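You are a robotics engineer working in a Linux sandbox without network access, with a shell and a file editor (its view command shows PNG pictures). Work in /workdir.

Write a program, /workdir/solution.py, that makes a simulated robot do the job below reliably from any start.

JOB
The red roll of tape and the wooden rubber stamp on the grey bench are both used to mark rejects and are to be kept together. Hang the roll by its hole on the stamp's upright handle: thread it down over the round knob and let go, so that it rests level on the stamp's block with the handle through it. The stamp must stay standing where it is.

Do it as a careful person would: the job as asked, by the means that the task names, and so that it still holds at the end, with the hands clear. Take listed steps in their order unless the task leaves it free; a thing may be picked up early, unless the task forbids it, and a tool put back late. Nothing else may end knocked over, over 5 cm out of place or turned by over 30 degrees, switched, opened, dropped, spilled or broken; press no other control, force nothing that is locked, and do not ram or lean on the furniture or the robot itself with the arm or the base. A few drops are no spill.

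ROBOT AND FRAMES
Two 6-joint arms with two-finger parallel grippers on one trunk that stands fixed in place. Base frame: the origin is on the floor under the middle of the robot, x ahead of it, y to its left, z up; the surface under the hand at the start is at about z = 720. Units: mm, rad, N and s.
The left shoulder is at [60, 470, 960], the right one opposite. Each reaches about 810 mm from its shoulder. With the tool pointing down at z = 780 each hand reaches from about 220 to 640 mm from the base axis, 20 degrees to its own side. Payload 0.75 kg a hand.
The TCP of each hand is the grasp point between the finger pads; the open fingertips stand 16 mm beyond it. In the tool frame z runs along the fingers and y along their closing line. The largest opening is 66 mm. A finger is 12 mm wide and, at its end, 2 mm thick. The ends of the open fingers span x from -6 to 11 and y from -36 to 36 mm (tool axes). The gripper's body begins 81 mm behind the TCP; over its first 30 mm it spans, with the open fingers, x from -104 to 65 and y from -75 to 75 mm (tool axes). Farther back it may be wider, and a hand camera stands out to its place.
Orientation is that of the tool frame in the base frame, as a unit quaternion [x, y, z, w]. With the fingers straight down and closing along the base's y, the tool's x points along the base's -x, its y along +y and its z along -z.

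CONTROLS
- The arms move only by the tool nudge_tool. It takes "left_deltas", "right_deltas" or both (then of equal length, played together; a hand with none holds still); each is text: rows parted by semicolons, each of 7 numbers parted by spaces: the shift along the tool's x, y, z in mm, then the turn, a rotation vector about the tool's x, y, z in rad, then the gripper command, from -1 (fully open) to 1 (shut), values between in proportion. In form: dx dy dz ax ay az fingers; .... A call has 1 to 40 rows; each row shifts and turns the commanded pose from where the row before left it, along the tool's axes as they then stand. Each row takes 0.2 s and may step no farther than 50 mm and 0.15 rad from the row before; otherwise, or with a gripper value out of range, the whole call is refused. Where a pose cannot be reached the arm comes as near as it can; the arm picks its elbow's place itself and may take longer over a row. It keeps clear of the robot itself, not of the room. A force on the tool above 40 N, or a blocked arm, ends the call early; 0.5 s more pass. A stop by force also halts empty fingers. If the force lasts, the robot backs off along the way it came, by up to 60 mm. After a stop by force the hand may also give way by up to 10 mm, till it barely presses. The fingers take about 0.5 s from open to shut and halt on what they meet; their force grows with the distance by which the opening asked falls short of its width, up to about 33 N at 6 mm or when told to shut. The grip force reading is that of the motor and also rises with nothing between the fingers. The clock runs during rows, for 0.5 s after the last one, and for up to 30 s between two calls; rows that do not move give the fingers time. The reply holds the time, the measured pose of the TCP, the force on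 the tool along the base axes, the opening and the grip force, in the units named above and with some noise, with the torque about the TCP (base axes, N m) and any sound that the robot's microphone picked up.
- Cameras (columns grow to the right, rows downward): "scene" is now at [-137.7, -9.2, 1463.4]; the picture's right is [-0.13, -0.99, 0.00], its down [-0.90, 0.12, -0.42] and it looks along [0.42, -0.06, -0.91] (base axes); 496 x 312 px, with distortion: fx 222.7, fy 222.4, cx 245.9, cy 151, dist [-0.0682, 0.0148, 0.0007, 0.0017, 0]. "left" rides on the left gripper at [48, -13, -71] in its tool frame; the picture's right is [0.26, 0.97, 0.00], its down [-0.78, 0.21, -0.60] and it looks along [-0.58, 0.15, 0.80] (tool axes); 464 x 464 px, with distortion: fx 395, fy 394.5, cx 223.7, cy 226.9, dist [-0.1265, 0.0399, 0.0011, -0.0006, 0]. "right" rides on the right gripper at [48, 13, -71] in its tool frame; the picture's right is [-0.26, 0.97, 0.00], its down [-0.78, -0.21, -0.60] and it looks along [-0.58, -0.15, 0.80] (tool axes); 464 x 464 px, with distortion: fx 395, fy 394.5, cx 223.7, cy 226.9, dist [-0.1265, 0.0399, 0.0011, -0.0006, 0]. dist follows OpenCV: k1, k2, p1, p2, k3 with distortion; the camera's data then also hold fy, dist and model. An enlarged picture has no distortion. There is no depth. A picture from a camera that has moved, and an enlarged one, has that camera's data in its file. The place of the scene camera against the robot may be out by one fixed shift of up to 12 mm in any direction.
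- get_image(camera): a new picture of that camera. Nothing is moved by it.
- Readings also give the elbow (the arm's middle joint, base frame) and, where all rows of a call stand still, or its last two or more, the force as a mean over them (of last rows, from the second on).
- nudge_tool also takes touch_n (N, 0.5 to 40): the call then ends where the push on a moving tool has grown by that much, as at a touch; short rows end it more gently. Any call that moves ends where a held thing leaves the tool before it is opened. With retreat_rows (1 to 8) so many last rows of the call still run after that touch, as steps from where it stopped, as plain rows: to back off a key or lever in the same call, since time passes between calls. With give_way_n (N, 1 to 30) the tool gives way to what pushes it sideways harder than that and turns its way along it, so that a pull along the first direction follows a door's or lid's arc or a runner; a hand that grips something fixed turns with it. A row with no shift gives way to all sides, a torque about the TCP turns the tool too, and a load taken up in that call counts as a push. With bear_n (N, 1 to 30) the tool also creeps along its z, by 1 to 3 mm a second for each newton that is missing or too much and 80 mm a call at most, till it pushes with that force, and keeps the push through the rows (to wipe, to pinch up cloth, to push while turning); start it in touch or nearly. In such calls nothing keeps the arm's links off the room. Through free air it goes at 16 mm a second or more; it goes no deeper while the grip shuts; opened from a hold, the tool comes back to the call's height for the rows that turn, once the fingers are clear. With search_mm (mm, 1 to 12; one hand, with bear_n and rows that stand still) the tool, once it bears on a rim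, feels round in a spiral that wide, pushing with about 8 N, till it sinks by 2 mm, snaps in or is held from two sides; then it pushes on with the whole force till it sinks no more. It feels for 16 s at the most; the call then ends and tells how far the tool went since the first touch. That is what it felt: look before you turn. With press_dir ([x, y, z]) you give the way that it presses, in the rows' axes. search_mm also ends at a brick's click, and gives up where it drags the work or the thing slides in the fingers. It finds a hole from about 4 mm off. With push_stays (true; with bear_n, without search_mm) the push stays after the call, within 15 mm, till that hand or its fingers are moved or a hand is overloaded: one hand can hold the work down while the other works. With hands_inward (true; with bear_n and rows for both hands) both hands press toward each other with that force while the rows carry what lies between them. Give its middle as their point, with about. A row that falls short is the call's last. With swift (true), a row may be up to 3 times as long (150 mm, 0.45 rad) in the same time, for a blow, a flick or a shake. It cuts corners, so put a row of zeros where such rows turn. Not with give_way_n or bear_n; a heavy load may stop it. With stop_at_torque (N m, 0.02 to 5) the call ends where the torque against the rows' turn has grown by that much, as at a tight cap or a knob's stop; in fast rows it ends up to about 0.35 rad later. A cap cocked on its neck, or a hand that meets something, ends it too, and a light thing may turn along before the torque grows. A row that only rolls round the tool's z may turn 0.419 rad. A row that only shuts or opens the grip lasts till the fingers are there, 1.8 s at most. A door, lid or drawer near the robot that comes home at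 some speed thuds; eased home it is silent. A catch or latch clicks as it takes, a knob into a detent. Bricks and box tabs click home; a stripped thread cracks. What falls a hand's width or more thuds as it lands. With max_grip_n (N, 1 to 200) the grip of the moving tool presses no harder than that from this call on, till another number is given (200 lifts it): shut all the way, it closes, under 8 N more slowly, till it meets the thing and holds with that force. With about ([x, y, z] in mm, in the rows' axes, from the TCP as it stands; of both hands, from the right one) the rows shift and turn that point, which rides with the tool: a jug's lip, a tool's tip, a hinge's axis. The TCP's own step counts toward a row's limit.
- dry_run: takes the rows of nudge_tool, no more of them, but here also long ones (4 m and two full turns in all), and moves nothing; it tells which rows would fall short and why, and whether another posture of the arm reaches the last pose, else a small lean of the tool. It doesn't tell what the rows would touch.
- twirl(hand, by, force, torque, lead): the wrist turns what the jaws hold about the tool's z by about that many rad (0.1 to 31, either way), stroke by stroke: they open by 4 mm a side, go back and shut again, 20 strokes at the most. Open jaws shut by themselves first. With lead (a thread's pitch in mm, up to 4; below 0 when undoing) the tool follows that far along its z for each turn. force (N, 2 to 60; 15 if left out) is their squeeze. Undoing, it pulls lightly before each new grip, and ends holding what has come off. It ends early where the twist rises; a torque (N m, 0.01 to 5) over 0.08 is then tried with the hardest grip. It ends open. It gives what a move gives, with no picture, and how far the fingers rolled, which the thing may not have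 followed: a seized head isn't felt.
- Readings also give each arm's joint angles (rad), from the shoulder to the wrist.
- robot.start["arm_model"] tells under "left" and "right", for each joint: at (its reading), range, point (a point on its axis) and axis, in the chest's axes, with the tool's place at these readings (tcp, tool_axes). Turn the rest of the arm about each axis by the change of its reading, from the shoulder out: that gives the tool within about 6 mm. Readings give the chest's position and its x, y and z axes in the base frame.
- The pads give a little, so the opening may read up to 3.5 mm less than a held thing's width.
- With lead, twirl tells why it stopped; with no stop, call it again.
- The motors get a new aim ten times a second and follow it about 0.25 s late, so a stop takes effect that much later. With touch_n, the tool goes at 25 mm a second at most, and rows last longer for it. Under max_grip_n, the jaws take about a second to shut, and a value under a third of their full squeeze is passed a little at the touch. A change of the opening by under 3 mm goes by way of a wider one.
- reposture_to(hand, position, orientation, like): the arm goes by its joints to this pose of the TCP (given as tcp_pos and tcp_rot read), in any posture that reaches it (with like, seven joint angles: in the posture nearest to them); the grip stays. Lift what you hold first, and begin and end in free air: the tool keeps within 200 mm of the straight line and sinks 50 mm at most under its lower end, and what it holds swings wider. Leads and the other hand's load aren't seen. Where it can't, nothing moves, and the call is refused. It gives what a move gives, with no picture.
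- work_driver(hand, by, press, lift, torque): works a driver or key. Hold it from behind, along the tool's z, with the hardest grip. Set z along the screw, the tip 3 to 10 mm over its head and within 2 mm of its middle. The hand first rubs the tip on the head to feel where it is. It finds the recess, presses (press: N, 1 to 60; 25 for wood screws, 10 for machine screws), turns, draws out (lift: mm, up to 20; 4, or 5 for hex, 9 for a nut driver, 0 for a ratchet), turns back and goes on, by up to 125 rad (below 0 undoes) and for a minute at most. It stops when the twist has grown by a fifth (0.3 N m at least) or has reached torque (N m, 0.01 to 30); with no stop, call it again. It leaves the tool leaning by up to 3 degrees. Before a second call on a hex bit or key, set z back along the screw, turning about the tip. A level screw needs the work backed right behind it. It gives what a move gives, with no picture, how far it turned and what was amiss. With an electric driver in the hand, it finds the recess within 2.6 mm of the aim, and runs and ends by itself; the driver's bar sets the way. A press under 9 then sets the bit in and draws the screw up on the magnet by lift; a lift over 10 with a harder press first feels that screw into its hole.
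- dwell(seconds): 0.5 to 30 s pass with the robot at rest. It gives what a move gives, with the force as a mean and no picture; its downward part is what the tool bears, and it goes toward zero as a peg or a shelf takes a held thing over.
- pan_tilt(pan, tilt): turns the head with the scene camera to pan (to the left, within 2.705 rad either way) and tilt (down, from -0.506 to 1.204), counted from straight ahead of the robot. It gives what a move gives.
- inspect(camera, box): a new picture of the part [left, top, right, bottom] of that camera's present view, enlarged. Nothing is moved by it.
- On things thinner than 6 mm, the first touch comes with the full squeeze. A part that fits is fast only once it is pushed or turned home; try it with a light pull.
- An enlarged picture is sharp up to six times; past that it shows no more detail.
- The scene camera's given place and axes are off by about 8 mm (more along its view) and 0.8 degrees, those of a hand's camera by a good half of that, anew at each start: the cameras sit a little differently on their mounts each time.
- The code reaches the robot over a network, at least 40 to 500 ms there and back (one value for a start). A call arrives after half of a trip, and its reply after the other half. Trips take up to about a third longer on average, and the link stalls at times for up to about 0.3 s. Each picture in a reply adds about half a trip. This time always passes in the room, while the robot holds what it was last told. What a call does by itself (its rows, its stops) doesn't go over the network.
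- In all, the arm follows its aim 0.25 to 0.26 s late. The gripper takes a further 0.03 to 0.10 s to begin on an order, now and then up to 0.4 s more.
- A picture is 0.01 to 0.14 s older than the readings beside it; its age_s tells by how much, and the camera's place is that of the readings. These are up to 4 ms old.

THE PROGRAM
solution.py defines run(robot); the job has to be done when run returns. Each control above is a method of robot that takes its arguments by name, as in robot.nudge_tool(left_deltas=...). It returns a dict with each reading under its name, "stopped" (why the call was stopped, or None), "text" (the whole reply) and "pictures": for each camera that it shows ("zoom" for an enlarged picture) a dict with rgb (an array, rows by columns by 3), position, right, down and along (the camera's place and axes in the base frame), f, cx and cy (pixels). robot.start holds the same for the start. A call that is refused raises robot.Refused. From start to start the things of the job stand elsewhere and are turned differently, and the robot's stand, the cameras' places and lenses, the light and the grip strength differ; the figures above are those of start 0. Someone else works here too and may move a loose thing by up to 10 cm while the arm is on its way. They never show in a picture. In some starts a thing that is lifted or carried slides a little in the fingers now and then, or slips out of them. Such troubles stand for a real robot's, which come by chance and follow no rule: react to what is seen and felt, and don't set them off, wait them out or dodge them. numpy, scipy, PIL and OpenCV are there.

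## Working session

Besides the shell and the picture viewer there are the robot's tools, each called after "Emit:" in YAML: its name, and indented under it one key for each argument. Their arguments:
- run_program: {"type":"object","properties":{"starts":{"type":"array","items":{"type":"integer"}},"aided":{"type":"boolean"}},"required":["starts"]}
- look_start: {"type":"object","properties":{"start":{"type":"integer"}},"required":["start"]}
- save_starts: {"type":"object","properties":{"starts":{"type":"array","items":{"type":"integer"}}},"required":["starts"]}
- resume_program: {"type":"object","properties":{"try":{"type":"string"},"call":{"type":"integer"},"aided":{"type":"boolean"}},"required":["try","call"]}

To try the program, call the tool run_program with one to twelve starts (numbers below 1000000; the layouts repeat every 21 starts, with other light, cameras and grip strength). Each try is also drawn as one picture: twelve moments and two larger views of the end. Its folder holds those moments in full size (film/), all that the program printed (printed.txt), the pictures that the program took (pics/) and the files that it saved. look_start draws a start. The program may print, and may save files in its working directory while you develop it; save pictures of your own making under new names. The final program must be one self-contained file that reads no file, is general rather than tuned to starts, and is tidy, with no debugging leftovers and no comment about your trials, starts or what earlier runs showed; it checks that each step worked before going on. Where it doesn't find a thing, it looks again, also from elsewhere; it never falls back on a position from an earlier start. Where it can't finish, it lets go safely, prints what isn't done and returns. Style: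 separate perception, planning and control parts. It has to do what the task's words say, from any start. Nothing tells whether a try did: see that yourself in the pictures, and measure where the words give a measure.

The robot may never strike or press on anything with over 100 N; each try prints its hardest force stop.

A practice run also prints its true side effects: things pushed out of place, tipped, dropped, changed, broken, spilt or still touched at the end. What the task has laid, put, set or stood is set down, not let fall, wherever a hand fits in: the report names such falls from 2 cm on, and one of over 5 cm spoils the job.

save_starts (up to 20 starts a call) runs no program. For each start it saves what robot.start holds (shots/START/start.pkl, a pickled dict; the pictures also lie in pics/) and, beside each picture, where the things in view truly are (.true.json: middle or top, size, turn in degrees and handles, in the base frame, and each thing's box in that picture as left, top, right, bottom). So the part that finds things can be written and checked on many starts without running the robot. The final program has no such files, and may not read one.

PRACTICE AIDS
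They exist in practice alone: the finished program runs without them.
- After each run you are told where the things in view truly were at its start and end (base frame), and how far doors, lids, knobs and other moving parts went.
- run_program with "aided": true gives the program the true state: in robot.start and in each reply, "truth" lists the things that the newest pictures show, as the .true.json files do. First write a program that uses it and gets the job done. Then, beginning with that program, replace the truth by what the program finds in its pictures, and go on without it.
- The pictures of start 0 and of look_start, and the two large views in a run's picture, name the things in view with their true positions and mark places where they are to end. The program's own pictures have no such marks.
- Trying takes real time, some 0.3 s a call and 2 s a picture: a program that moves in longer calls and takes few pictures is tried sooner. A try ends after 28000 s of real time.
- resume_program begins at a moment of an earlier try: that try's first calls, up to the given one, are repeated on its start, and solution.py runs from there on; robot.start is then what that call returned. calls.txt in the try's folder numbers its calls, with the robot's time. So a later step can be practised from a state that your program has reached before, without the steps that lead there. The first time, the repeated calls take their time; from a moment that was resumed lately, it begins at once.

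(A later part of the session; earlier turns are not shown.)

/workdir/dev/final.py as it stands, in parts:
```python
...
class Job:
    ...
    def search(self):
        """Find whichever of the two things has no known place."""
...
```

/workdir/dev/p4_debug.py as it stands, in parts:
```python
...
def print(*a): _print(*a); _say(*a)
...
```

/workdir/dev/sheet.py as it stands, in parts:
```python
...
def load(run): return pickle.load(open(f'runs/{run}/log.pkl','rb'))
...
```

```bash
cd /workdir && cat dev/p1_perception.py
```

```text
"""Hang the red roll of tape on the upright handle of the wooden rubber stamp.

The roll is wider than the jaws open, so it is pinched by its wall. It is then lowered over the
knob under the eye of the hand's camera, leaning a little so that the finger in the hole stays
clear of the knob. If no hand reaches both things, the roll is first set down between the hands.

Lengths are in mm, angles in rad.
"""
from dataclasses import dataclass
from itertools import product

import cv2
import numpy as np
from scipy.ndimage import binary_fill_holes, map_coordinates
from scipy.spatial.transform import Rotation

# ======================================================================================
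# Geometry
# ======================================================================================

UP = np.array([0.0, 0.0, 1.0])
TOOL_DOWN = np.diag([-1.0, 1.0, -1.0])
BENCH_Z = 720.0

ROLL_RADIUS, HOLE_RADIUS, ROLL_HALF_HEIGHT = 40.0, 28.2, 9.0
WALL_RADIUS = (ROLL_RADIUS + HOLE_RADIUS) / 2

# The stamp's frame lies on the middle of the block's top, with x along the block.
BLOCK_HALF_LENGTH, BLOCK_HALF_WIDTH, BLOCK_HEIGHT = 31.0, 15.0, 17.0
KNOB_HEIGHT, KNOB_RADIUS, HANDLE_HEIGHT = 44.1, 15.65, 61.0

MAX_OPENING = 66.0
FINGERTIP = np.array([3.5, 0.0, 16.0])  # middle between the fingers' ends, in the tool's frame


def unit(v):
    return v / (np.linalg.norm(v, axis=-1, keepdims=True) + 1e-12)


def turn(vector):
    return Rotation.from_rotvec(vector).as_matrix()


def turn_vector(matrix):
    return Rotation.from_matrix(matrix).as_rotvec()


def turn_between(R, S):
    return np.linalg.norm(turn_vector(S @ R.T))


def angle_between(a, b):
    return np.arctan2(np.linalg.norm(np.cross(a, b)), np.dot(a, b))


def turn_onto(a, b):
    """The least rotation that brings direction a onto direction b."""
    return turn(unit(np.cross(a, b)) * angle_between(a, b))


def heading(angle):
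    return np.array([np.cos(angle), np.sin(angle), 0.0])


def apart(a, b):
    """Distance between two points as seen from above."""
    return np.linalg.norm((np.asarray(a) - b)[..., :2], axis=-1)


@dataclass
class Pose:
    p: np.ndarray
    R: np.ndarray

    def __matmul__(self, other):
        return Pose(self.apply(other.p), self.R @ other.R)

    def apply(self, points):
        return np.asarray(points) @ self.R.T + self.p

    def inverse(self):
        return Pose(-self.R.T @ self.p, self.R.T)

    def shifted(self, by):
        return Pose(self.p + by, self.R)

    @property
    def axis(self):
        return self.R[:, 2]


# ======================================================================================
# Perception
# ======================================================================================

def camera_pose(picture):
    axes = np.column_stack([picture["right"], picture["down"], picture["along"]])
    return Pose(np.array(picture["position"], float), Rotation.from_matrix(axes).as_matrix())


class View:
    """A picture with its camera, white-balanced on the bench and sorted into colours."""

    def __init__(self, picture, camera=None):
        self.camera = camera or camera_pose(picture)
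        self.f = picture["f"]
        self.matrix = np.array([[self.f, 0, picture["cx"]],
                                [0, picture.get("fy", self.f), picture["cy"]], [0, 0, 1.0]])
        self.distortion = np.array(picture.get("dist", np.zeros(5)), float)

        rgb = np.asarray(picture["rgb"], np.float32)
        sample = rgb[::3, ::3].reshape(-1, 3)
        least, most = sample.min(1), sample.max(1)
        grey = sample[(least > 0.6 * np.percentile(least, 90)) & (most < 1.45 * least)]
        white = np.median(grey if len(grey) > 50 else sample, axis=0) + 1
        self.rgb = cv2.GaussianBlur(rgb / white.astype(np.float32), (0, 0), 0.7)

        logs = np.log(self.rgb + 0.04)
        redness, yellowness = logs[..., 0] - logs[..., 1], logs[..., 1] - logs[..., 2]
        self.red = (redness > 0.36) & (yellowness < 0.4 * redness) & (self.rgb[..., 0] > 0.2)
        tan = (redness > 0.13) & (yellowness > 0.22) & (yellowness < 3 * redness) & (self.rgb[..., 0] > 0.2)
        overexposed_tan = (rgb[..., 0] > 240) & (rgb[..., 2] < 225) & (yellowness > 0.17)
        self.wood = binary_fill_holes((tan | overexposed_tan) & (yellowness > 0.55 * redness))
        self.dark = (self.rgb.max(2) < 0.45) & ~self.red & ~self.wood
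        self.hidden = self.dark  # what may be covering either thing
        self.red_cover = self.red  # what may be covering the stamp

    def rays(self, pixels):
        flat = cv2.undistortPoints(np.asarray(pixels, float).reshape(-1, 1, 2),
                                   self.matrix, self.distortion).reshape(-1, 2)
        return unit(np.c_[flat, np.ones(len(flat))]) @ self.camera.R.T

    def project(self, points):
        seen = self.camera.inverse().apply(np.atleast_2d(points))
        seen[:, 2] = np.maximum(seen[:, 2], 1.0)
        return cv2.projectPoints(seen, np.zeros(3), np.zeros(3), self.matrix, self.distortion)[0][:, 0]

    def contains(self, pixels, margin=0):
        size = np.array(self.red.shape[::-1])
        return ((pixels >= margin) & (pixels <= size - 1 - margin)).all(-1)

    def on_level(self, pixels, z):
        """Where the pixels' rays meet the height z."""
        rays = self.rays(pixels)
        return self.camera.p + rays * ((z - self.camera.p[2]) / np.minimum(rays[:, 2:], -0.05))

    def gap_map(self, shape, pose):
        """For each pixel, by how much its ray misses the shape."""
        rows, columns = np.mgrid[0:self.red.shape[0]:4, 0:self.red.shape[1]:4]
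        gap = gaps(shape, pose, self, self.rays(np.c_[columns.ravel(), rows.ravel()] + 1.5))
        return cv2.resize(gap.reshape(rows.shape), self.red.shape[::-1])

    def place_fingers(self, fingers, tool):
        """With the fingers' pose known, other dark things no longer count as cover."""
        gap = self.gap_map(fingers, tool)
        self.hidden = (self.dark & (gap < 3) | (gap < 0.3)) & ~self.red & ~self.wood

    def place_roll(self, roll):
        """With the roll's pose known, wood ends at red for another reason only along the roll's outline."""
        self.red_cover = self.red & (np.abs(self.gap_map(ROLL, roll)) < 3)

    def outline(self, mask, hidden):
        """Sub-pixel points on the mask's edge, except where it borders on cover or fades into glare."""
        contours = cv2.findContours(mask.astype(np.uint8), cv2.RETR_LIST, cv2.CHAIN_APPROX_NONE)[0]
        points = np.vstack([c[:, 0] for c in contours if len(c) > 15] + [np.zeros((0, 2), int)])
        slope = np.dstack(np.gradient(cv2.GaussianBlur(mask.astype(np.float32), (0, 0), 2))[::-1])
        outward = -unit(slope[points[:, 1], points[:, 0]])
        steps = np.linspace(-3, 4, 15)
        lines = points[:, None] + steps[:, None] * outward[:, None]
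        lines = lines[self.contains(lines, 1).all(1)]
        beyond = np.rint(lines[:, -1]).astype(int)
        lines = lines[~(hidden | mask)[beyond[:, 1], beyond[:, 0]]]
        colours = np.stack([map_coordinates(self.rgb[..., k], [lines[..., 1], lines[..., 0]], order=1)
                            for k in range(3)], -1)
        contrast = colours[:, :1] - colours[:, -1:]
        inside = ((colours - colours[:, -1:]) * contrast).sum(2) / ((contrast ** 2).sum(2) + 1e-9)
        share = (np.clip(inside, 0, 1).sum(1, keepdims=True) - 0.5) / (len(steps) - 1)
        sharp = np.linalg.norm(contrast[:, 0], axis=1) > 0.1
        return (lines[:, 0] + share * (lines[:, -1] - lines[:, 0]))[sharp]


# Each shape tells, for rays given in its own frame, by how much they miss it (below 0: they hit).

def convex_gap(origin, rays, corners, edges):
    spans = unit(np.cross(rays[:, None], edges)) @ (corners - origin).T
    return np.maximum(spans.min(2), -spans.max(2)).max(1)


def box_corners(x, y, z):
    return np.array([[a, b, c] for a in x for b in y for c in z], float)


class RollShape:
    """A plain ring, with its frame in its middle."""
    rest_height = ROLL_HALF_HEIGHT  # of its frame over the bench
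    middle = np.zeros(3)
    radius = 42.0
    area = (700, 6000)  # of its colour in a picture, mm^2
    yaws = (0.0,)

    @staticmethod
    def masks(view):
        return view.red, view.hidden | view.wood

    @staticmethod
    def gap(origin, rays):
        slope = rays[:, :2] / np.where(np.abs(rays[:, 2:]) < 1e-4, 1e-4, rays[:, 2:])
        top, bottom = (origin[:2] + slope * (z - origin[2]) for z in (ROLL_HALF_HEIGHT, -ROLL_HALF_HEIGHT))
        run = bottom - top
        nearest = top + run * np.clip(-(top * run).sum(1) / ((run ** 2).sum(1) + 1e-9), 0, 1)[:, None]
        farthest = np.where(((top ** 2).sum(1) > (bottom ** 2).sum(1))[:, None], top, bottom)
        outside = np.linalg.norm(nearest, axis=1) - ROLL_RADIUS
        through = HOLE_RADIUS - np.linalg.norm(farthest, axis=1)
        across = unit(np.where((outside > through)[:, None], nearest, farthest))
        return np.maximum(outside, through) / np.sqrt(1 + (across * slope).sum(1) ** 2)


class StampShape:
    """The bare wood: a rounded block less its label, and the handle as a string of balls."""
    rest_height = BLOCK_HEIGHT
    middle = np.array([0.0, 0.0, 20.0])
    radius = 52.0
    area = (500, 4500)
    yaws = np.arange(8) * np.pi / 4

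    rounding = 3.5
    block = box_corners((-27.5, 27.5), (-11.5, 11.5), (-10.1, -3.5))
    label = box_corners((-25.0, 25.0), (-BLOCK_HALF_WIDTH,), (-13.0, -2.7))
    profile = np.array([[1.0, 8.6], [18.8, 6.5], [32.7, 11.3], [KNOB_HEIGHT, KNOB_RADIUS], [59.4, 1.6]])
    balls = np.vstack([np.linspace(a, b, 7) for a, b in zip(profile, profile[1:])])

    @staticmethod
    def masks(view):
        return view.wood, view.hidden | view.red_cover

    def gap(self, origin, rays):
        centres = np.outer(self.balls[:, 0], UP) - origin
        misses = np.sqrt(np.maximum((centres ** 2).sum(1) - (rays @ centres.T) ** 2, 0))
        block = convex_gap(origin, rays, self.block, np.eye(3)) - self.rounding
        if origin[1] < -BLOCK_HALF_WIDTH - 2:
            block = np.maximum(block, -convex_gap(origin, rays, self.label, np.eye(3)))
        return np.minimum((misses - self.balls[:, 1]).min(1), block)


class FingersShape:
    """The two wedge-shaped fingers at a given opening, in the tool's frame."""
    TIP_X, TIP_Y = (-1.5, 8.5), (0.15, 1.9)
    FLARE_X, FLARE_Y = (-0.33, 0.21), (0.09, 0.41)
    LENGTH = 70.0

    def __init__(self, opening):
        self.opening = opening
        tip = box_corners(self.TIP_X, np.add(self.TIP_Y, opening / 2), (FINGERTIP[2],))
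        flare = box_corners(self.FLARE_X, self.FLARE_Y, (-1.0,))
        self.corners = np.vstack([tip, tip + self.LENGTH * flare])
        self.edges = np.vstack([np.eye(3)[:2], flare])

    def gap(self, origin, rays):
        return np.minimum(*(convex_gap(origin, rays, self.corners * mirror, self.edges * mirror)
                            for mirror in ([1, 1, 1], [1, -1, 1])))


ROLL, STAMP = RollShape(), StampShape()


@dataclass
class Sighting:
    pose: Pose
    match: float  # share of the outline that lies on the model's
    spread: np.ndarray  # uncertainty of the shift (3) and of the turn (3)
    overlap: float = 0.0  # of the model's silhouette and the coloured patch
    shown: float = 0.0  # share of the model's silhouette that is in plain view
    amiss: float = 1.0  # area in which the two disagree, as a share of that silhouette

    @property
    def good(self):
        return self.match > 0.65 and self.overlap > 0.75

    @property
    def whole(self):
        return self.good and self.shown > 0.6


def gaps(shape, pose, view, rays):
    return shape.gap(pose.inverse().apply(view.camera.p), rays @ pose.R)


def leeway(sideways, height, tilt, yaw):
    """How far off a pose may be, along and about its own axes."""
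    return np.array([sideways, sideways, height, tilt, tilt, yaw])


def fit(shape, view, pixels, seed, sigma, coarsest=8.0):
    """Robustly fit a shape's pose to outline pixels, from a seed with the leeway sigma."""
    rays = view.rays(pixels[::1 + len(pixels) // 300])
    finest = max(0.5, np.linalg.norm(seed.p - view.camera.p) / view.f)
    weight = min(1.0, 40 / len(rays)) / (0.5 * finest) ** 2  # neighbouring points err alike
    probes = np.repeat((0.05, 0.001), 3)

    def posed(x):
        return seed @ Pose(x[:3], turn(x[3:]))

    x = np.zeros(6)
    for scale in np.r_[np.geomspace(max(coarsest, finest), finest, 12), [finest] * 4]:
        miss = gaps(shape, posed(x), view, rays)
        probed = np.column_stack([gaps(shape, posed(x + d), view, rays) for d in np.diag(probes)])
        slope = (probed - miss[:, None]) / probes
        trust = weight * (finest / scale) ** 2 / (1 + (miss / scale) ** 2 / 2) ** 2
        normal = slope.T @ (slope * trust[:, None]) + np.diag(sigma ** -2.0)
        x -= np.linalg.solve(normal, slope.T @ (trust * miss) + x / sigma ** 2)
    match = np.mean(np.abs(gaps(shape, posed(x), view, rays)) < 1.5 * finest)
    return Sighting(posed(x), match, np.sqrt(np.diag(np.linalg.inv(normal))))


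def compare(shape, view, sighting):
    """Rate a sighting by how its silhouette covers the patch of the thing's colour."""
    mask, hidden = shape.masks(view)
    offset = sighting.pose.apply(shape.middle) - view.camera.p
    grid = box_corners(*[np.linspace(-1.15, 1.15, 60) * shape.radius] * 2, (0,))
    points = offset + grid @ turn_onto(UP, offset).T
    model = gaps(shape, sighting.pose, view, unit(points)) < 0
    pixels = view.project(view.camera.p + points)
    framed = view.contains(pixels)
    columns, rows = np.rint(pixels[framed]).astype(int).T
    patch, covered = mask[rows, columns], (hidden | view.wood | view.red)[rows, columns]
    both = (model[framed] & patch).sum()
    either = (patch | model[framed] & ~covered).sum()
    sighting.overlap = both / max(1, either)
    sighting.shown, sighting.amiss = np.array([both, either - both]) / max(1, model.sum())
    return sighting


def edge_near(shape, view, edge, middle, reach):
    """Those of the outline pixels whose rays pass a point within reach."""
    if len(edge) == 0:
        return edge
    return edge[np.linalg.norm(np.cross(view.rays(edge), middle - view.camera.p), axis=1) < reach]


def track(shape, view, seed, sigma, coarsest=8.0):
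    """Sight a thing whose pose is roughly known, or give None."""
    edge = view.outline(*shape.masks(view))
    edge = edge_near(shape, view, edge, seed.apply(shape.middle), shape.radius + 2 * sigma[0])
    if len(edge) < 40:
        return None
    sighting = compare(shape, view, fit(shape, view, edge, seed, sigma, coarsest))
    return sighting if sighting.good else None


def track_held(view, expected):
    """Sight the roll in the fingers. Part of it is hidden, so it has slid only if that fits far better."""
    along_pads = np.array([6, 1, 6, 0.004, 0.2, 0.2])
    firm = track(ROLL, view, expected, leeway(0.02, 0.02, 0.0005, 0.0005), 0.5)
    for twist in (0.0, 0.35, -0.35, 0.7, -0.7):
        free = track(ROLL, view, expected @ Pose(np.zeros(3), turn([0, twist, 0])), along_pads)
        if firm or free:
            break
    return firm if firm and (not free or firm.match > free.match - 0.15) else free


def still_there(shape, view, pose):
    """Does the thing's colour show where its pose says, as far as it can be seen at all?"""
    sighting = compare(shape, view, Sighting(pose, 1.0, np.zeros(6)))
    return sighting.overlap > 0.6 or sighting.amiss < 0.1


def find(shape, view):
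    """Sight a thing that rests on the bench anywhere in the view, or give None."""
    mask, hidden = shape.masks(view)
    edge = view.outline(mask, hidden)
    stats, centres = cv2.connectedComponentsWithStats(mask.astype(np.uint8))[2:]
    sightings = []
    for k in 1 + np.argsort(-stats[1:, cv2.CC_STAT_AREA])[:8]:
        middle = view.on_level(centres[k], BENCH_Z + shape.rest_height + shape.middle[2])[0]
        distance = np.linalg.norm(middle - view.camera.p)
        area = stats[k, cv2.CC_STAT_AREA] * (distance / view.f) ** 2
        near = edge_near(shape, view, edge, middle, 1.5 * shape.radius)
        if not shape.area[0] < area < shape.area[1] or len(near) < 30 or apart(middle, np.zeros(3)) > 850:
            continue
        for yaw in shape.yaws:
            seed = Pose(middle - shape.middle, turn(yaw * UP))
            sighting = compare(shape, view, fit(shape, view, near, seed, leeway(20, 20, 0.1, 0.5)))
            if sighting.good and abs(sighting.pose.p[2] - seed.p[2]) < max(60, 0.12 * distance):
                sightings.append(sighting)
    return max(sightings, key=lambda s: s.match + s.overlap, default=None)


def locate(shape, view):
    """A thing's rough pose, or None. From afar, the bench's height tells its distance better than its size."""
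    seen = find(shape, view)
    return seen and Pose(view.on_level(view.project(seen.pose.p), BENCH_Z + shape.rest_height)[0], seen.pose.R)


def sight_fingers(view, tool, opening):
    """The tool's pose as its fingertips show it against a light ground, or None."""
    fingers = FingersShape(opening)
    edge = view.outline(view.dark, view.rgb.max(2) < 0.55)
    ends = [edge_near(fingers, view, edge, tool.apply(FINGERTIP + [0, side * opening / 2, 0]), 24)
            for side in (-1, 1)]
    if min(map(len, ends)) < 130:
        return None
    sighting = fit(fingers, view, np.vstack(ends), tool, leeway(6, 6, 0.005, 0.006))
    on_model = [(np.abs(gaps(fingers, sighting.pose, view, view.rays(end))) < 0.3).sum() for end in ends]
    sure = min(on_model) > 130 and sighting.spread[:3].max() < 0.7
    return sighting.pose if sure and np.linalg.norm(sighting.pose.p - tool.p) < 25 else None


def bare_bench(view, spots, radius, roll):
    """For each spot: does the view show plain bench all round it, once the roll is taken away?"""
    disc = box_corners(*[np.linspace(-radius, radius, 31)] * 2, (0,))
    disc = disc[apart(disc, np.zeros(3)) <= radius]
    points = (spots[:, None] + disc).reshape(-1, 3)
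    pixels = view.project(points)
    smooth = cv2.GaussianBlur(view.rgb, (0, 0), 1.0)
    colour = np.stack([map_coordinates(smooth[..., k], pixels.T[::-1], order=1, mode="nearest")
                       for k in range(3)], -1)
    by_roll = np.zeros(len(points), bool)
    if roll:
        behind = gaps(ROLL, roll, view, unit(points - view.camera.p)) < 6
        by_roll = behind | (apart(points, roll.p) < ROLL_RADIUS + 18)
    odd = ~view.contains(pixels) | (np.ptp(colour, axis=1) > 0.12) | (np.abs(colour.mean(1) - 1) > 0.3)
    light = np.ma.masked_where(by_roll, colour.mean(1)).reshape(len(spots), -1)
    even = (light.max(1) - light.min(1)).filled(0) < 0.22
    return even & ~(odd & ~by_roll).reshape(len(spots), -1).any(1)
```

```bash
cd /workdir && cat dev/p4_debug.py dev/brief.py dev/x_faults.py dev/x_offcentre.py dev/x_modes.py; ls runs | tail -60; cat runs/041_start134/dbg.txt | tail -60
```

```text
# ---- development only ----
import pickle as _pk, traceback as _tb
np.set_printoptions(precision=1, suppress=True, linewidth=200)
_LOG=[]; _T={}; _N=[0,0]
class _Spy:
    def __init__(s,r): s._r=r; s.start=r.start; s.Refused=r.Refused; _LOG.append(('start',{},r.start)); _note(r.start)
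    def __getattr__(s,n):
        f=getattr(s._r,n)
        def g(**k):
            r=f(**k); _LOG.append((n,k,r)); _note(r); _N[0]+=1; _N[1]=r.get('clock',_N[1]); return r
        return g
def _note(r):
    for x in r.get('truth') or []:
        if x['name'].startswith(('roll','rubber')):
            k=x['name'][:2]; _T[k]=x
def _truth():
    if len(_T)<2: return ''
    a,b=_T['ro'],_T['ru']; R=turn(np.radians(b['yaw'])*UP)
    return f"T rel{R.T@(np.array(a['centre'])-b['centre']+[0,0,22])} tilt {a['tilt']} st{b['centre']} {b['tilt']}"
_F=open('dbg.txt','w'); _print=print
def _say(*a): _print(f'[{_N[0]} {_N[1]:.0f}s]',*a,file=_F,flush=True)
def print(*a): _print(*a); _say(*a)
ROLL.name='roll'; STAMP.name='stamp'
_run=run; _track=track; _find=find; _st=still_there; _sf=sight_fingers; _cg=Job.check_grip; _mv=Arm.move; _hl=hangs_level; _cmp=compare
_last=[None]
def compare(*a):
    _last[0]=_cmp(*a); return _last[0]
def _s(s): return 'None' if s is None else f'{s.pose.p} ax{np.degrees(s.pose.axis[:2])} m{s.match:.2f} o{s.overlap:.2f} s{s.shown:.2f} sd{s.spread[:3].max():.1f}/{np.degrees(s.spread[3:5].max()):.1f}'
def track(shape,*a):
    _last[0]=None; s=_track(shape,*a); _say('track',shape.name,_s(s),'' if s else _s(_last[0])); return s
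def find(shape,*a):
    s=_find(shape,*a); _say('find',shape.name,_s(s)); return s
def sight_fingers(v,t,o):
    s=_sf(v,t,o); _say('fingers',s and t.inverse().apply(s.p)); return s
def hangs_level(r,s):
    _say('RESULT',s.inverse().apply(r.p),np.degrees(angle_between(r.axis,s.axis)).round(1),_truth()); return _hl(r,s)
def still_there(*a):
    r=_st(*a); _say('still',r,round(_last[0].overlap,2)); return r
def _tvec():
    return np.array(_T['ro']['centre'])-_T['ru']['centre']+[0,0,22] if len(_T)==2 else np.full(3,np.nan)
def _c(self,*a,**k):
    v=_cg(self,*a,**k); h=self.holder; r=h.pose@h.grip; rel=''
    if self.stamp and apart(r.p,self.stamp.p)<90:
        o=unit(r.R[:,1]*[1,1,0]); M=np.array([np.cross(o,UP),o,UP]); e=M@(r.p-self.stamp.p)
        rel=f"REL {e} err {e-M@_tvec()} lean {np.degrees(angle_between(r.axis,UP)):.1f} st {_T.get('ru',{}).get('centre')} {_T.get('ru',{}).get('tilt')}"
    _say('   grip',h.grip.p,np.degrees(h.grip.axis[:2]),'w',h.opening,'Troll',_T.get('ro',{}).get('centre'),_T.get('ro',{}).get('tilt'),rel); return v
def _m(self,pose,*a,**k):
    n=_N[0]; _mv(self,pose,*a,**k); _say('move',self.side,pose.p,'err',self.pose.p-pose.p,'b',(self.bias*1e3).round().astype(int),'T',[(x['centre'],x['tilt']) for x in _T.values()] if pose.p[2]<815 else '')
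Job.check_grip=_c; Arm.move=_m
def run(robot):
    try: _run(_Spy(robot))
    except Exception: print(_tb.format_exc())
    finally: _pk.dump(_LOG,open('log.pkl','wb'))
import sys,glob,re
for pat in sys.argv[1:]:
  for d in sorted(glob.glob(f'runs/{pat}*'),key=lambda s:int(s.split('start')[1])):
    L=open(d+'/dbg.txt').read().splitlines(); print('==',d)
    rel=[l for l in L if 'REL' in l]
    for i,l in enumerate(L):
        if 'Setback' in l or 'Not done' in l or 'RESULT' in l or 'Error' in l: print('  ',l[:150])
    if rel:
        print('   n',len(rel),'last',re.search(r'REL.*lean \S+',rel[-1]).group(0),'grip',re.search(r'grip (.*) Troll',rel[-1]).group(1))
        print('   path',' '.join(re.search(r'REL (\[.*?\])',l).group(1).replace('  ',' ') for l in rel))

# fault injection, chosen by the stamp's true place
_fired=set()
def _mode():
    x=int(_LOG[0][2]['left_tcp_pos'][0]*10+_LOG[0][2]['right_tcp_pos'][1]*10); return _MODES[min(_MODES,key=lambda k:abs(k-x))]
_ex=Job.examine; _th=Job.thread
def _examine(self,arm,shape,rough,like=None):
    m=_mode()
    if shape is STAMP and 'x' not in _fired:
        _fired.add('x'); print('mode',m)
        if m=='before': rough=rough.shifted([-50,-85,0])
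        if m=='slip':
            arm.rise(); arm.move(arm.pose.shifted(0.3*np.r_[(rough.p-arm.pose.p)[:2],0])); arm.set_opening(30); arm.set_opening(0)
        r=_ex(self,arm,shape,rough,like)
        if m=='after': r=r.shifted([-30,-55,0])
        if m=='nudge': r=r.shifted([9,-9,0])
        return r
    return _ex(self,arm,shape,rough,like)
def _thread(self,arm):
    if _mode()=='giveup': raise Setback('injected')
    _th(self,arm)
Job.examine=_examine; Job.thread=_thread

_rp=Threading.roll_pose; _OFF=[7.0]; _lg=Job.let_go
def _rp2(self,stamp,height):
    return _rp(self,stamp,height).shifted(stamp.R[:,0]*_OFF[0]*(height!=0 and height<60))
def _lg2(self,arm,openings):
    _lg(self,arm,openings)
    if len(openings)>1: _OFF[0]=0
Threading.roll_pose=_rp2; Job.let_go=_lg2
_MODES={0:'after'}
021_start40
021_start41
021_start42
021_start43
021_start44
021_start45
021_start46
022_start110
022_start111
022_start112
022_start113
022_start114
022_start115
022_start116
022_start117
022_start118
022_start119
022_start120
022_start121
023_start110
024_start110
025_start110
026_start110
027_start110
028_start110
029_start110
030_start110
030_start116
031_start122
031_start123
031_start124
031_start125
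031_start126
031_start127
031_start128
031_start129
031_start130
031_start131
031_start132
031_start133
032_start134
032_start135
032_start136
032_start137
032_start138
032_start139
032_start140
032_start141
032_start142
033_start134
034_start134
035_start134
036_start134
037_start134
038_start134
039_start134
040_start134
041_start125
041_start134
041_start138
[55 91s] move left [278.6  -0.7 738.7] err [-0.   2.3 -1.9] b [ 3 -7  6  5 -4 -1] T [([305.0, -21.0, 729.0], 0), ([333.0, 123.0, 759.0], 0)]
[56 91s] track roll [301.6 -26.2 727.7] ax[-0.1 -0.1] m0.83 o0.94 s0.35 sd0.4/0.2 
[58 96s] move left [278.5   0.6 756.7] err [-1.8  1.3 -3.8] b [  1 -14   4  10  -4  -7] T [([303.0, -16.0, 745.0], 0), ([333.0, 123.0, 759.0], 0)]
[59 96s] track roll None [298.9 -22.7 741.1] ax[ 0.2 -0.6] m0.35 o0.82 s0.30 sd0.0/0.0
[59 96s] track roll [298.9 -21.3 743.7] ax[-0.1 -0.7] m0.94 o0.95 s0.34 sd0.2/0.3 
[59 96s]    grip [  2.5 -33.2   8.5] [0.2 0.2] w 11.2 Troll [303.0, -16.0, 745.0] 0 
[60 100s] move left [275.8   2.5 860. ] err [ 0.4 -0.6  1.4] b [  0 -12   5  10  -3  -7] T 
[61 106s] move left [327.7 116.9 869.3] err [-1.7 -0.7  0.6] b [ 0 -5 -4 -1  5 -5] T 
[62 106s] find stamp [332.1 119.5 733.2] ax[-1.  -1.3] m0.98 o0.96 s0.96 sd0.5/0.2
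[63 109s] move left [361.   95.4 845.7] err [0.4 1.  0.7] b [ 3 -1 -9 -3  7  4] T 
[64 111s] move left [361.   95.4 833.7] err [-0.  -0.6  0.8] b [ 1 -3 -3  1  1  6] T 
[65 111s] track roll [332.8 112.9 837.1] ax[17.  -9.7] m0.95 o0.96 s0.34 sd0.0/0.0 
[65 111s] track roll [333.1 113.2 837.7] ax[ 16.7 -10.8] m0.97 o0.97 s0.33 sd0.2/0.4 
[65 111s]    grip [  2.5 -33.2   8.5] [0.2 0.2] w 11.2 Troll [335.0, 119.0, 841.0] 20 REL [  1.7   4.3 104.1] err [-0.8  0.7  0.1] lean 20.0 st [333.0, 123.0, 759.0] 0
[65 111s] track stamp [330.1 116.1 733.9] ax[-0.1  0.3] m0.97 o0.95 s0.38 sd0.5/0.2 
[66 114s] move left [361.3  95.  822.6] err [-0.4 -0.3  0.4] b [-1 -6  2  2 -6  7] T 
[67 114s] track roll [332.5 112.9 825.5] ax[17.3 -9.7] m0.96 o0.97 s0.34 sd0.0/0.0 
[67 114s] track roll [332.8 113.3 826.1] ax[ 17.  -10.8] m0.98 o0.96 s0.33 sd0.2/0.3 
[67 114s]    grip [  2.5 -33.2   8.5] [0.2 0.2] w 11.2 Troll [335.0, 119.0, 829.0] 20 REL [ 1.6  3.6 91.7] err [-1.  -0.  -0.3] lean 20.2 st [333.0, 123.0, 759.0] 0
[67 114s] track stamp [330.2 116.4 733.7] ax[-0.   0.3] m0.91 o0.94 s0.43 sd0.4/0.2 
[68 116s] move left [361.5  95.3 810.5] err [ 0.5  0.5 -0.5] b [ 2 -6  1  0 -4  1] T [([336.0, 120.0, 816.0], 20), ([333.0, 123.0, 759.0], 0)]
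[69 116s] track roll [333.1 113.4 812.6] ax[17.3 -9.4] m0.95 o0.97 s0.34 sd0.0/0.0 
[69 116s] track roll [333.4 113.6 813. ] ax[ 17.1 -10.3] m0.96 o0.97 s0.33 sd0.2/0.4 
[69 116s]    grip [  2.5 -33.2   8.5] [0.2 0.2] w 11.2 Troll [336.0, 120.0, 816.0] 20 REL [ 1.3  4.  78.8] err [ 0.1 -0.1 -0.2] lean 20.1 st [333.0, 123.0, 759.0] 0
[69 116s] track stamp [329.9 116.3 733.3] ax[-0.2  0. ] m0.76 o0.94 s0.52 sd0.4/0.2 
[70 119s] move left [361.1  95.2 794. ] err [ 0.7  1.2 -2.6] b [ 1 -7 -6  1  6 -5] T [([335.0, 121.0, 797.0], 20), ([333.0, 123.0, 759.0], 0)]
[71 119s] track roll [333.1 114.4 793.9] ax[17.1 -9.4] m0.94 o0.96 s0.34 sd0.0/0.0 
[71 119s] track roll [333.2 114.6 794.1] ax[ 17.1 -10. ] m0.95 o0.97 s0.33 sd0.2/0.3 
[71 119s]    grip [  2.5 -33.2   8.5] [0.2 0.2] w 11.2 Troll [335.0, 121.0, 797.0] 20 REL [ 0.2  3.7 60.6] err [-0.7  1.   0.6] lean 19.9 st [333.0, 123.0, 759.0] 0
[71 119s] track stamp [330.1 116.5 733. ] ax[0. 0.] m0.68 o0.89 s0.54 sd0.4/0.3 
[72 121s] move left [361.3  95.4 781.9] err [-0.8  3.1  0.3] b [  1  -5 -12   0  -1  -3] T [([334.0, 122.0, 789.0], 21), ([333.0, 123.0, 759.0], 0)]
[73 121s] track roll [331.8 116.4 785.5] ax[ 17.6 -10. ] m0.94 o0.97 s0.34 sd0.0/0.0 
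[73 121s] track roll [332.  116.6 785.8] ax[ 17.4 -10.7] m0.96 o0.96 s0.33 sd0.2/0.3 
[73 121s]    grip [  2.5 -33.2   8.5] [0.2 0.2] w 11.2 Troll [334.0, 122.0, 789.0] 21 REL [-0.7  1.6 52.5] err [-1.1  0.2  0.5] lean 20.6 st [333.0, 123.0, 759.0] 0
[73 121s] track stamp [329.3 116.4 732.3] ax[-0.2  0.1] m0.69 o0.91 s0.52 sd0.4/0.2 
[74 124s] move left [360.5  95.3 769.2] err [ 1.6  1.  -1.2] b [  1 -10  -7   0  -4   1] T [([336.0, 120.0, 774.0], 20), ([333.0, 123.0, 759.0], 0)]
[75 124s] track roll [333.7 114.3 771. ] ax[17.3 -9.7] m0.93 o0.97 s0.33 sd0.0/0.0 
[75 124s] track roll [333.8 114.4 771.2] ax[ 17.4 -10.1] m0.93 o0.97 s0.32 sd0.3/0.4 
[75 124s]    grip [  2.5 -33.2   8.5] [0.2 0.2] w 11.2 Troll [336.0, 120.0, 774.0] 20 REL [-0.2  4.9 38.7] err [-1.4  0.8  1.7] lean 20.2 st [333.0, 123.0, 759.0] 0
[75 124s] still True 0.96
[76 126s] move left [360.5  95.3 757.3] err [ 4.  -1.5  2.8] b [ 1 -8  3  0 -4  1] T [([338.0, 118.0, 766.0], 19), ([333.0, 123.0, 759.0], 0)]
[77 126s] track roll [336.  111.9 762.2] ax[16.7 -9. ] m0.93 o0.97 s0.33 sd0.0/0.0 
[77 126s] track roll [336.1 112.1 762.6] ax[16.7 -9.6] m0.93 o0.97 s0.32 sd0.3/0.4 
[77 126s]    grip [  2.6 -33.2   8.5] [0.2 0.2] w 11.2 Troll [338.0, 118.0, 766.0] 19 REL [ 0.8  8.  30. ] err [-1.3  1.2  1. ] lean 19.3 st [333.0, 123.0, 759.0] 0
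[77 126s] still True 0.95
[78 129s] move left [360.5  95.3 745.4] err [2.1 0.7 0.5] b [ 1 -7  3  2 -1  0] T [([336.0, 120.0, 752.0], 20), ([333.0, 123.0, 759.0], 0)]
[79 129s] track roll [333.9 114.  748.4] ax[17.  -9.4] m0.91 o0.97 s0.33 sd0.0/0.0 
[79 129s] track roll [334.  114.1 748.8] ax[ 17. -10.] m0.93 o0.97 s0.33 sd0.3/0.4 
[79 129s]    grip [  2.6 -33.2   8.5] [0.2 0.2] w 11.2 Troll [336.0, 120.0, 752.0] 20 REL [-0.1  5.2 16.2] err [-1.3  1.1  1.2] lean 19.8 st [333.0, 123.0, 759.0] 0
[79 129s] still True 0.93
[82 135s] move left [364.5  95.4 757.4] err [-1.2 -1.5 -3.2] b [  0 -17  10   0  -1   0] T [([335.0, 121.0, 746.0], 0), ([333.0, 123.0, 759.0], 0)]
[83 137s] move left [367.1  93.9 775.2] err [-0.1 -0.8  0.7] b [ -1 -16  11   0  -1   4] T [([335.0, 121.0, 746.0], 0), ([333.0, 123.0, 759.0], 0)]
[84 140s] move left [371.6  91.4 804.7] err [-0.9  1.6 -0.2] b [ 1 -8 -5 -3  8 11] T [([335.0, 121.0, 746.0], 0), ([333.0, 123.0, 759.0], 0)]
[85 142s] move left [370.7  93.  860. ] err [0.6 0.  1.1] b [ 1 -7 -3 -2  7  8] T 
[87 145s] move left [371.7 130.4 850. ] err [0.  0.7 0.2] b [ 5 -7 -2 -9  3  4] T 
[88 145s] track roll [332.8 113.9 743.1] ax[-0.4 -0.1] m0.93 o0.95 s0.78 sd0.3/0.4 
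[88 145s] track stamp [332.8 118.4 737.1] ax[-0.5 -1.2] m0.76 o0.92 s0.75 sd0.5/0.3 
[88 145s] RESULT [-3.7 -2.2  6.1] 1.1 T rel[-0.8 -2.7  9. ] tilt 0 st[333.0, 123.0, 759.0] 0
[88 145s] Done: the roll rests level on the stamp's block, with the handle through it.
[89 152s] move left [330.1 376.1 990. ] err [-0.6  1.6  2.7] b [ 16   9 -10 -19  10  28] T 
```

```bash
cd /workdir && ls runs | sed 's/_start.*//' | uniq -c | tr '\n' ' '; echo; cat dev/collect.py | head -40; cat dev/test_plan.py; python3 - <<'E'
import pickle
L=pickle.load(open('runs/041_start125/log.pkl','rb'))
for n,k,r in L[-12:]:
    print(n,[ (x['name'],x['centre'],x.get('yaw'),x.get('tilt')) for x in (r.get('truth') or []) if x['name'].startswith(('roll','rub'))])
E
```

```text
      1 003       1 004       2 005       1 006       1 007       1 008       3 009       1 010       3 011       1 012       1 013       7 014       3 015      10 016       3 017       8 018       6 019       2 020      12 021      12 022       1 023       1 024       1 025       1 026       1 027       1 028       1 029       2 030      12 031       9 032       1 033       1 034       1 035       1 036       1 037       1 038       1 039       1 040       3 041 
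"""Replay logs, and keep every view taken while threading, with the estimates and the truth."""
import sys,pickle,os,types,io,contextlib,glob
from multiprocessing import Pool
src=open('/workdir/dev/final.py').read()+open('/workdir/dev/p4_debug.py').read()
def one(d):
    run=os.path.basename(d); L=pickle.load(open(d+'/log.pkl','rb'))
    os.makedirs('/tmp/rp/'+run,exist_ok=True); os.chdir('/tmp/rp/'+run)
    class End(BaseException): pass
    class Fake:
        class Refused(Exception): pass
        start=L[0][2]; i=0
        def __getattr__(s,n):
            def g(**k):
                Fake.i+=1
                if Fake.i>=len(L) or L[Fake.i][0]!=n: raise End
                return L[Fake.i][2]
            return g
    m=types.ModuleType('sol'); sys.modules['sol']=m
    exec(compile(src,'solution.py','exec'),m.__dict__)
    out=[]; old=m.Job.check_grip
    def cg(self,arm):
        v=old(self,arm); r=arm.pose@arm.grip
        if self.stamp and m.apart(r.p,self.stamp.p)<25 and len(m._T)==2:
            pic=L[Fake.i][2]['pictures'].get(arm.side)
            if pic: out.append(dict(i=Fake.i,pic=pic,cam=(v.camera.p,v.camera.R),tool=(arm.pose.p,arm.pose.R),opening=arm.opening,roll=(r.p,r.R),stamp=(self.stamp.p,self.stamp.R),T=dict(m._T),side=arm.side))
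        return v
    m.Job.check_grip=cg
    m._pk=types.SimpleNamespace(dump=lambda *a:None)
    with contextlib.redirect_stdout(io.StringIO()):
        try: m.run(Fake())
        except End: pass
    return run,out,Fake.i,len(L)
if __name__=='__main__':
    ds=[d for p in sys.argv[1:] for d in sorted(glob.glob(f'/workdir/runs/{p}*')) if os.path.exists(d+'/log.pkl')]
    R=Pool(4).map(one,ds)
    for run,out,i,n in R: print(run,len(out),i,n)
    pickle.dump({r[0]:r[1] for r in R if r[1]},open('/tmp/thread.pkl','wb'))
import sys,json,time,pickle; sys.path.insert(0,'dev')
from final import *
np.set_printoptions(precision=2,suppress=True,linewidth=200)
class R: pass
for i in range(21):
    r=R(); r.start=s=pickle.load(open(f'shots/{i}/start.pkl','rb')); T={x['name']:x for x in json.load(open(f'shots/{i}/pics/000_scene.true.json'))['things']}
    roll=Pose(np.array(T['roll of marking tape']['centre']),np.eye(3)); st=Pose(np.r_[T['rubber stamp']['centre'][:2],737],turn(np.radians(T['rubber stamp']['yaw'])*UP))
    t0=time.time(); out=f'{i} '
    for side in ('left','right'):
        a=Arm(r,side); c,p=plan_grasp(a,roll,st); c2,w=plan_threading(a,st,pinch(a))
        out+=f'| {side} grasp {c:.1f} '+(f'{np.degrees(p.bearing):.0f} ' if p else '')+f'thread {c2:.1f} '+(f'{np.degrees(w.bearing):.0f} {np.degrees(w.lean):.0f} q{a.kinematics.posture(w.roll_pose(st,12)@pinch(a).inverse())}' if w else '')
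    print(out,f'{time.time()-t0:.1f}s')
nudge_tool [('roll of marking tape', [414.0, 85.0, 754.0], 157.0, 19), ('rubber stamp', [416.0, 88.0, 759.0], -73.0, 0)]
get_image [('roll of marking tape', [414.0, 85.0, 754.0], 157.0, 19), ('rubber stamp', [416.0, 88.0, 759.0], -73.0, 0)]
nudge_tool [('roll of marking tape', [415.0, 85.0, 747.0], 157.0, 1), ('rubber stamp', [416.0, 88.0, 759.0], -73.0, 0)]
nudge_tool [('roll of marking tape', [415.0, 85.0, 746.0], 157.0, 0), ('rubber stamp', [416.0, 88.0, 759.0], -73.0, 0)]
nudge_tool [('roll of marking tape', [415.0, 85.0, 746.0], 157.0, 0), ('rubber stamp', [416.0, 88.0, 759.0], -73.0, 0)]
nudge_tool [('roll of marking tape', [415.0, 85.0, 746.0], 157.0, 0), ('rubber stamp', [416.0, 88.0, 759.0], -73.0, 0)]
nudge_tool [('roll of marking tape', [415.0, 85.0, 746.0], 157.0, 0), ('rubber stamp', [416.0, 88.0, 759.0], -73.0, 0)]
nudge_tool [('roll of marking tape', [415.0, 85.0, 746.0], 157.0, 0), ('rubber stamp', [416.0, 88.0, 759.0], -73.0, 0)]
nudge_tool [('roll of marking tape', [415.0, 85.0, 746.0], 157.0, 0), ('rubber stamp', [416.0, 88.0, 759.0], -73.0, 0)]
nudge_tool [('roll of marking tape', [415.0, 85.0, 746.0], 157.0, 0), ('rubber stamp', [416.0, 88.0, 759.0], -73.0, 0)]
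get_image [('roll of marking tape', [415.0, 85.0, 746.0], 157.0, 0), ('rubber stamp', [416.0, 88.0, 759.0], -73.0, 0)]
nudge_tool [('roll of marking tape', [415.0, 85.0, 746.0], 157.0, 0), ('rubber stamp', [416.0, 88.0, 759.0], -73.0, 0)]
```

```bash
cd /workdir && cat > dev/budget.py <<'E'
"""Per release: bearing, true offset before and after the release in the stamp's frame (along, across), estimate."""
import sys,glob,pickle,re,numpy as np
np.set_printoptions(precision=1,suppress=True,linewidth=200)
from scipy.spatial.transform import Rotation as Ro
rows=[]
for pat in sys.argv[1:]:
  for d in sorted(glob.glob(f'runs/{pat}*')):
    try: L=pickle.load(open(d+'/log.pkl','rb')); D=open(d+'/dbg.txt').read().splitlines()
    except Exception: continue
    rel=[l for l in D if 'REL' in l and 'nan' not in l]
    if not rel: continue
    l=rel[-1]; i=int(re.match(r'\[(\d+)',l).group(1))
    est=np.array(re.search(r'REL \[(.*?)\]',l).group(1).split(),float)
    def T(j):
        t={x['name'][:2]:x for x in L[j][2].get('truth') or [] if x['name'].startswith(('roll','rubber'))}
        return t if len(t)==2 else None
    if i+4>=len(L) or not T(i) or not T(i+3): continue
    a,b=T(i),T(i+3); side=L[i][1]['camera']; r=L[i][2]
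    R=Ro.from_euler('z',a['ru']['yaw'],degrees=True).as_matrix()
    ty=Ro.from_quat(L[i-1][2][side+'_tcp_rot']).as_matrix()[:,1]*(1 if side=='left' else -1)
    o=R.T@ty; o[2]=0; o/=np.linalg.norm(o); t=np.cross(o,[0,0,1]); 
    e=est[0]*t+est[1]*o
    p0=R.T@(np.array(a['ro']['centre'])-a['ru']['centre']); p1=R.T@(np.array(b['ro']['centre'])-b['ru']['centre'])
    # flip so that out points to +along,+across
    s=np.array([np.sign(o[0]) or 1,np.sign(o[1])])
    print(d[5:],side[0],'bear %3.0f'%np.degrees(np.arctan2(abs(o[1]),abs(o[0]))),'est',e[:2]*s,'h %.0f'%(p0[2]+22),'true',p0[:2]*s,'after',p1[:2]*s,'slide',(p1-p0)[:2]*s,'st',np.linalg.norm(np.array(b['ru']['centre'])-a['ru']['centre']).round(),b['ro']['tilt'])
    rows.append(np.r_[np.degrees(np.arctan2(abs(o[1]),abs(o[0]))),e[:2]*s,p0[:2]*s,p1[:2]*s])
X=np.array(rows); print('mean',X.mean(0),'sd',X.std(0)); print('est-true',(X[:,1:3]-X[:,3:5]).mean(0),(X[:,1:3]-X[:,3:5]).std(0),'slide',(X[:,5:]-X[:,3:5]).mean(0),(X[:,5:]-X[:,3:5]).std(0))
E
python3 dev/budget.py 018 019 020 021 030 041; python3 dev/test_plan.py | sed 's/q\[[^]]*\]//g'
```

```text
018_start12 r bear  79 est [-0.2  3.3] h 17 true [1.6 3.8] after [-0.2  1.4] slide [-1.8 -2.4] st 0.0 0
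018_start21 r bear  88 est [-1.6  4. ] h 15 true [-1.6  3.7] after [-3.  2.] slide [-1.5 -1.7] st 0.0 0
018_start22 r bear  87 est [-0.3  3.6] h 19 true [0.5 5.4] after [2.1 3.7] slide [ 1.5 -1.6] st 0.0 0
018_start23 l bear  89 est [0.7 2.9] h 15 true [-0.5  3.1] after [-3.1  1.8] slide [-2.7 -1.4] st 0.0 0
018_start24 l bear  88 est [2.  5.5] h 15 true [1.  5.3] after [1.3 3.9] slide [ 0.3 -1.4] st 0.0 0
018_start25 l bear  68 est [-0.2  1.8] h 21 true [0.2 2.2] after [-0.7  2.7] slide [-0.9  0.5] st 0.0 0
018_start26 l bear  87 est [1.4 4. ] h 14 true [1.1 4. ] after [0.7 5.3] slide [-0.4  1.4] st 0.0 0
018_start27 l bear  85 est [0.5 2.5] h 15 true [0.3 1. ] after [0.3 1. ] slide [0. 0.] st 0.0 0
019_start28 r bear  86 est [-0.   4.7] h 14 true [0.1 4. ] after [-1.  2.] slide [-1. -2.] st 0.0 0
019_start30 l bear  89 est [0.4 4.1] h 13 true [2.6 6.2] after [2.5 4.8] slide [-0.1 -1.4] st 0.0 0
019_start32 l bear  84 est [0.3 3.4] h 15 true [1.1 3. ] after [2.1 2.9] slide [ 1. -0.] st 0.0 0
019_start33 r bear  79 est [0.1 2.7] h 15 true [1.8 2.4] after [2.6 1.8] slide [ 0.8 -0.6] st 0.0 0
020_start29 l bear  89 est [-0.6  0.8] h 15 true [-0.5  0.9] after [-0. -0.] slide [ 0.5 -0.9] st 0.0 0
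020_start34 l bear  88 est [-0.5  5.4] h 13 true [-1.4  5.9] after [-0.5  6.3] slide [0.9 0.4] st 0.0 0
021_start35 r bear  85 est [-0.2  3.8] h 16 true [-0.2  4.2] after [0.5 3.6] slide [ 0.7 -0.7] st 0.0 0
021_start36 l bear  85 est [1.9 4.1] h 18 true [1.3 4. ] after [1.7 5.4] slide [0.4 1.3] st 0.0 0
021_start37 l bear  90 est [-0.5  3.1] h 14 true [0.2 1.4] after [0.8 0.6] slide [ 0.6 -0.8] st 0.0 0
021_start38 l bear  88 est [0.1 3.6] h 18 true [-0.6  3.6] after [0.8 1.8] slide [ 1.4 -1.7] st 0.0 0
021_start39 l bear  90 est [-1.2  2.7] h 15 true [-0.  1.] after [-1. -0.] slide [-1. -1.] st 0.0 0
021_start40 r bear  86 est [0.7 1.6] h 16 true [-1.   0.3] after [ 1.6 -1.5] slide [ 2.6 -1.8] st 0.0 0
021_start41 r bear  80 est [-0.2  3.3] h 16 true [0.6 1.3] after [1.3 2.5] slide [0.6 1.3] st 1.0 0
021_start42 r bear  88 est [-0.4  3.6] h 15 true [-0.3  3.2] after [0.1 2.2] slide [ 0.4 -0.9] st 0.0 0
021_start43 r bear  74 est [0.  3.7] h 21 true [-0.6  1.9] after [-1.2  0.7] slide [-0.7 -1.2] st 0.0 0
021_start44 l bear  88 est [-0.9  3. ] h 14 true [-0.5  3.1] after [-0.5  3.1] slide [0. 0.] st 0.0 0
021_start45 l bear  90 est [0.7 3.9] h 15 true [0.6 2.8] after [0.8 0.5] slide [ 0.3 -2.2] st 0.0 0
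021_start46 l bear  88 est [1.1 3.4] h 16 true [0.7 2.7] after [0.7 2.7] slide [0. 0.] st 0.0 0
030_start110 r bear  46 est [1.9 2.7] h 20 true [-1.8  1.3] after [-2.7  0.8] slide [-0.9 -0.5] st 0.0 0
030_start116 l bear  84 est [0.8 4. ] h 14 true [2.1 2.9] after [3.1 1.9] slide [ 1. -1.] st 1.0 0
041_start125 r bear  77 est [1.9 3.7] h 17 true [2.3 2.8] after [2.6 1.8] slide [ 0.3 -1. ] st 0.0 0
041_start134 l bear  89 est [-0.   5.2] h 15 true [1.2 4.1] after [0.8 2.7] slide [-0.4 -1.4] st 0.0 0
041_start138 r bear  80 est [-0.5  4.2] h 17 true [-0.2  6.4] after [-0.6  4.2] slide [-0.4 -2.2] st 0.0 0
mean [83.7  0.2  3.5  0.3  3.2  0.4  2.3] sd [8.5 0.9 1.  1.1 1.6 1.6 1.7]
est-true [-0.1  0.3] [1.1 1.1] slide [ 0.1 -0.8] [1. 1.]
0 | left grasp inf thread 0.7 270 20 | right grasp 0.7 -140 thread 0.7 90 20  1.5s
1 | left grasp 5.5 181 thread 2.3 240 20 | right grasp 0.5 -151 thread 1.4 75 20  1.4s
2 | left grasp 2.6 98 thread 0.7 90 20 | right grasp 0.5 -149 thread 2.7 270 28  1.5s
3 | left grasp inf thread 0.6 90 20 | right grasp 0.5 -156 thread inf  1.4s
4 | left grasp inf thread 0.7 90 20 | right grasp 0.4 -149 thread 2.6 270 28  1.5s
5 | left grasp 4.4 39 thread 0.6 90 20 | right grasp 0.8 -28 thread 2.2 60 20  1.4s
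6 | left grasp 0.5 146 thread 0.6 90 20 | right grasp 0.5 -149 thread 2.6 315 20  1.3s
7 | left grasp inf thread 1.2 90 20 | right grasp 0.6 -155 thread 0.7 270 20  1.3s
8 | left grasp inf thread 0.6 270 20 | right grasp 1.0 -35 thread 3.3 210 20  1.5s
9 | left grasp 5.7 179 thread 1.0 90 20 | right grasp 0.5 -150 thread 3.2 165 20  1.6s
10 | left grasp inf thread 0.5 90 20 | right grasp 0.6 -155 thread 1.5 75 20  1.3s
11 | left grasp 4.5 45 thread 0.7 270 20 | right grasp 0.5 -150 thread inf  1.5s
12 | left grasp inf thread 0.7 270 20 | right grasp 1.0 -18 thread 0.9 90 20  1.4s
13 | left grasp inf thread 0.9 90 20 | right grasp 0.5 -136 thread 2.2 240 20  1.6s
14 | left grasp inf thread 0.5 90 20 | right grasp 0.5 -154 thread 0.7 270 20  1.5s
15 | left grasp 0.6 136 thread 0.6 270 20 | right grasp 0.6 -119 thread inf  1.3s
16 | left grasp 2.7 71 thread 0.7 90 20 | right grasp 0.5 -148 thread 2.6 270 28  1.7s
17 | left grasp inf thread 0.6 270 20 | right grasp 0.5 -141 thread 4.0 120 28  1.5s
18 | left grasp 0.6 137 thread 1.5 270 20 | right grasp 0.6 -142 thread 1.7 270 20  1.4s
19 | left grasp 5.5 185 thread 0.7 270 20 | right grasp 0.5 -154 thread 0.6 90 20  1.6s
20 | left grasp inf thread 1.4 105 20 | right grasp 0.8 -131 thread 1.1 285 20  1.4s
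```

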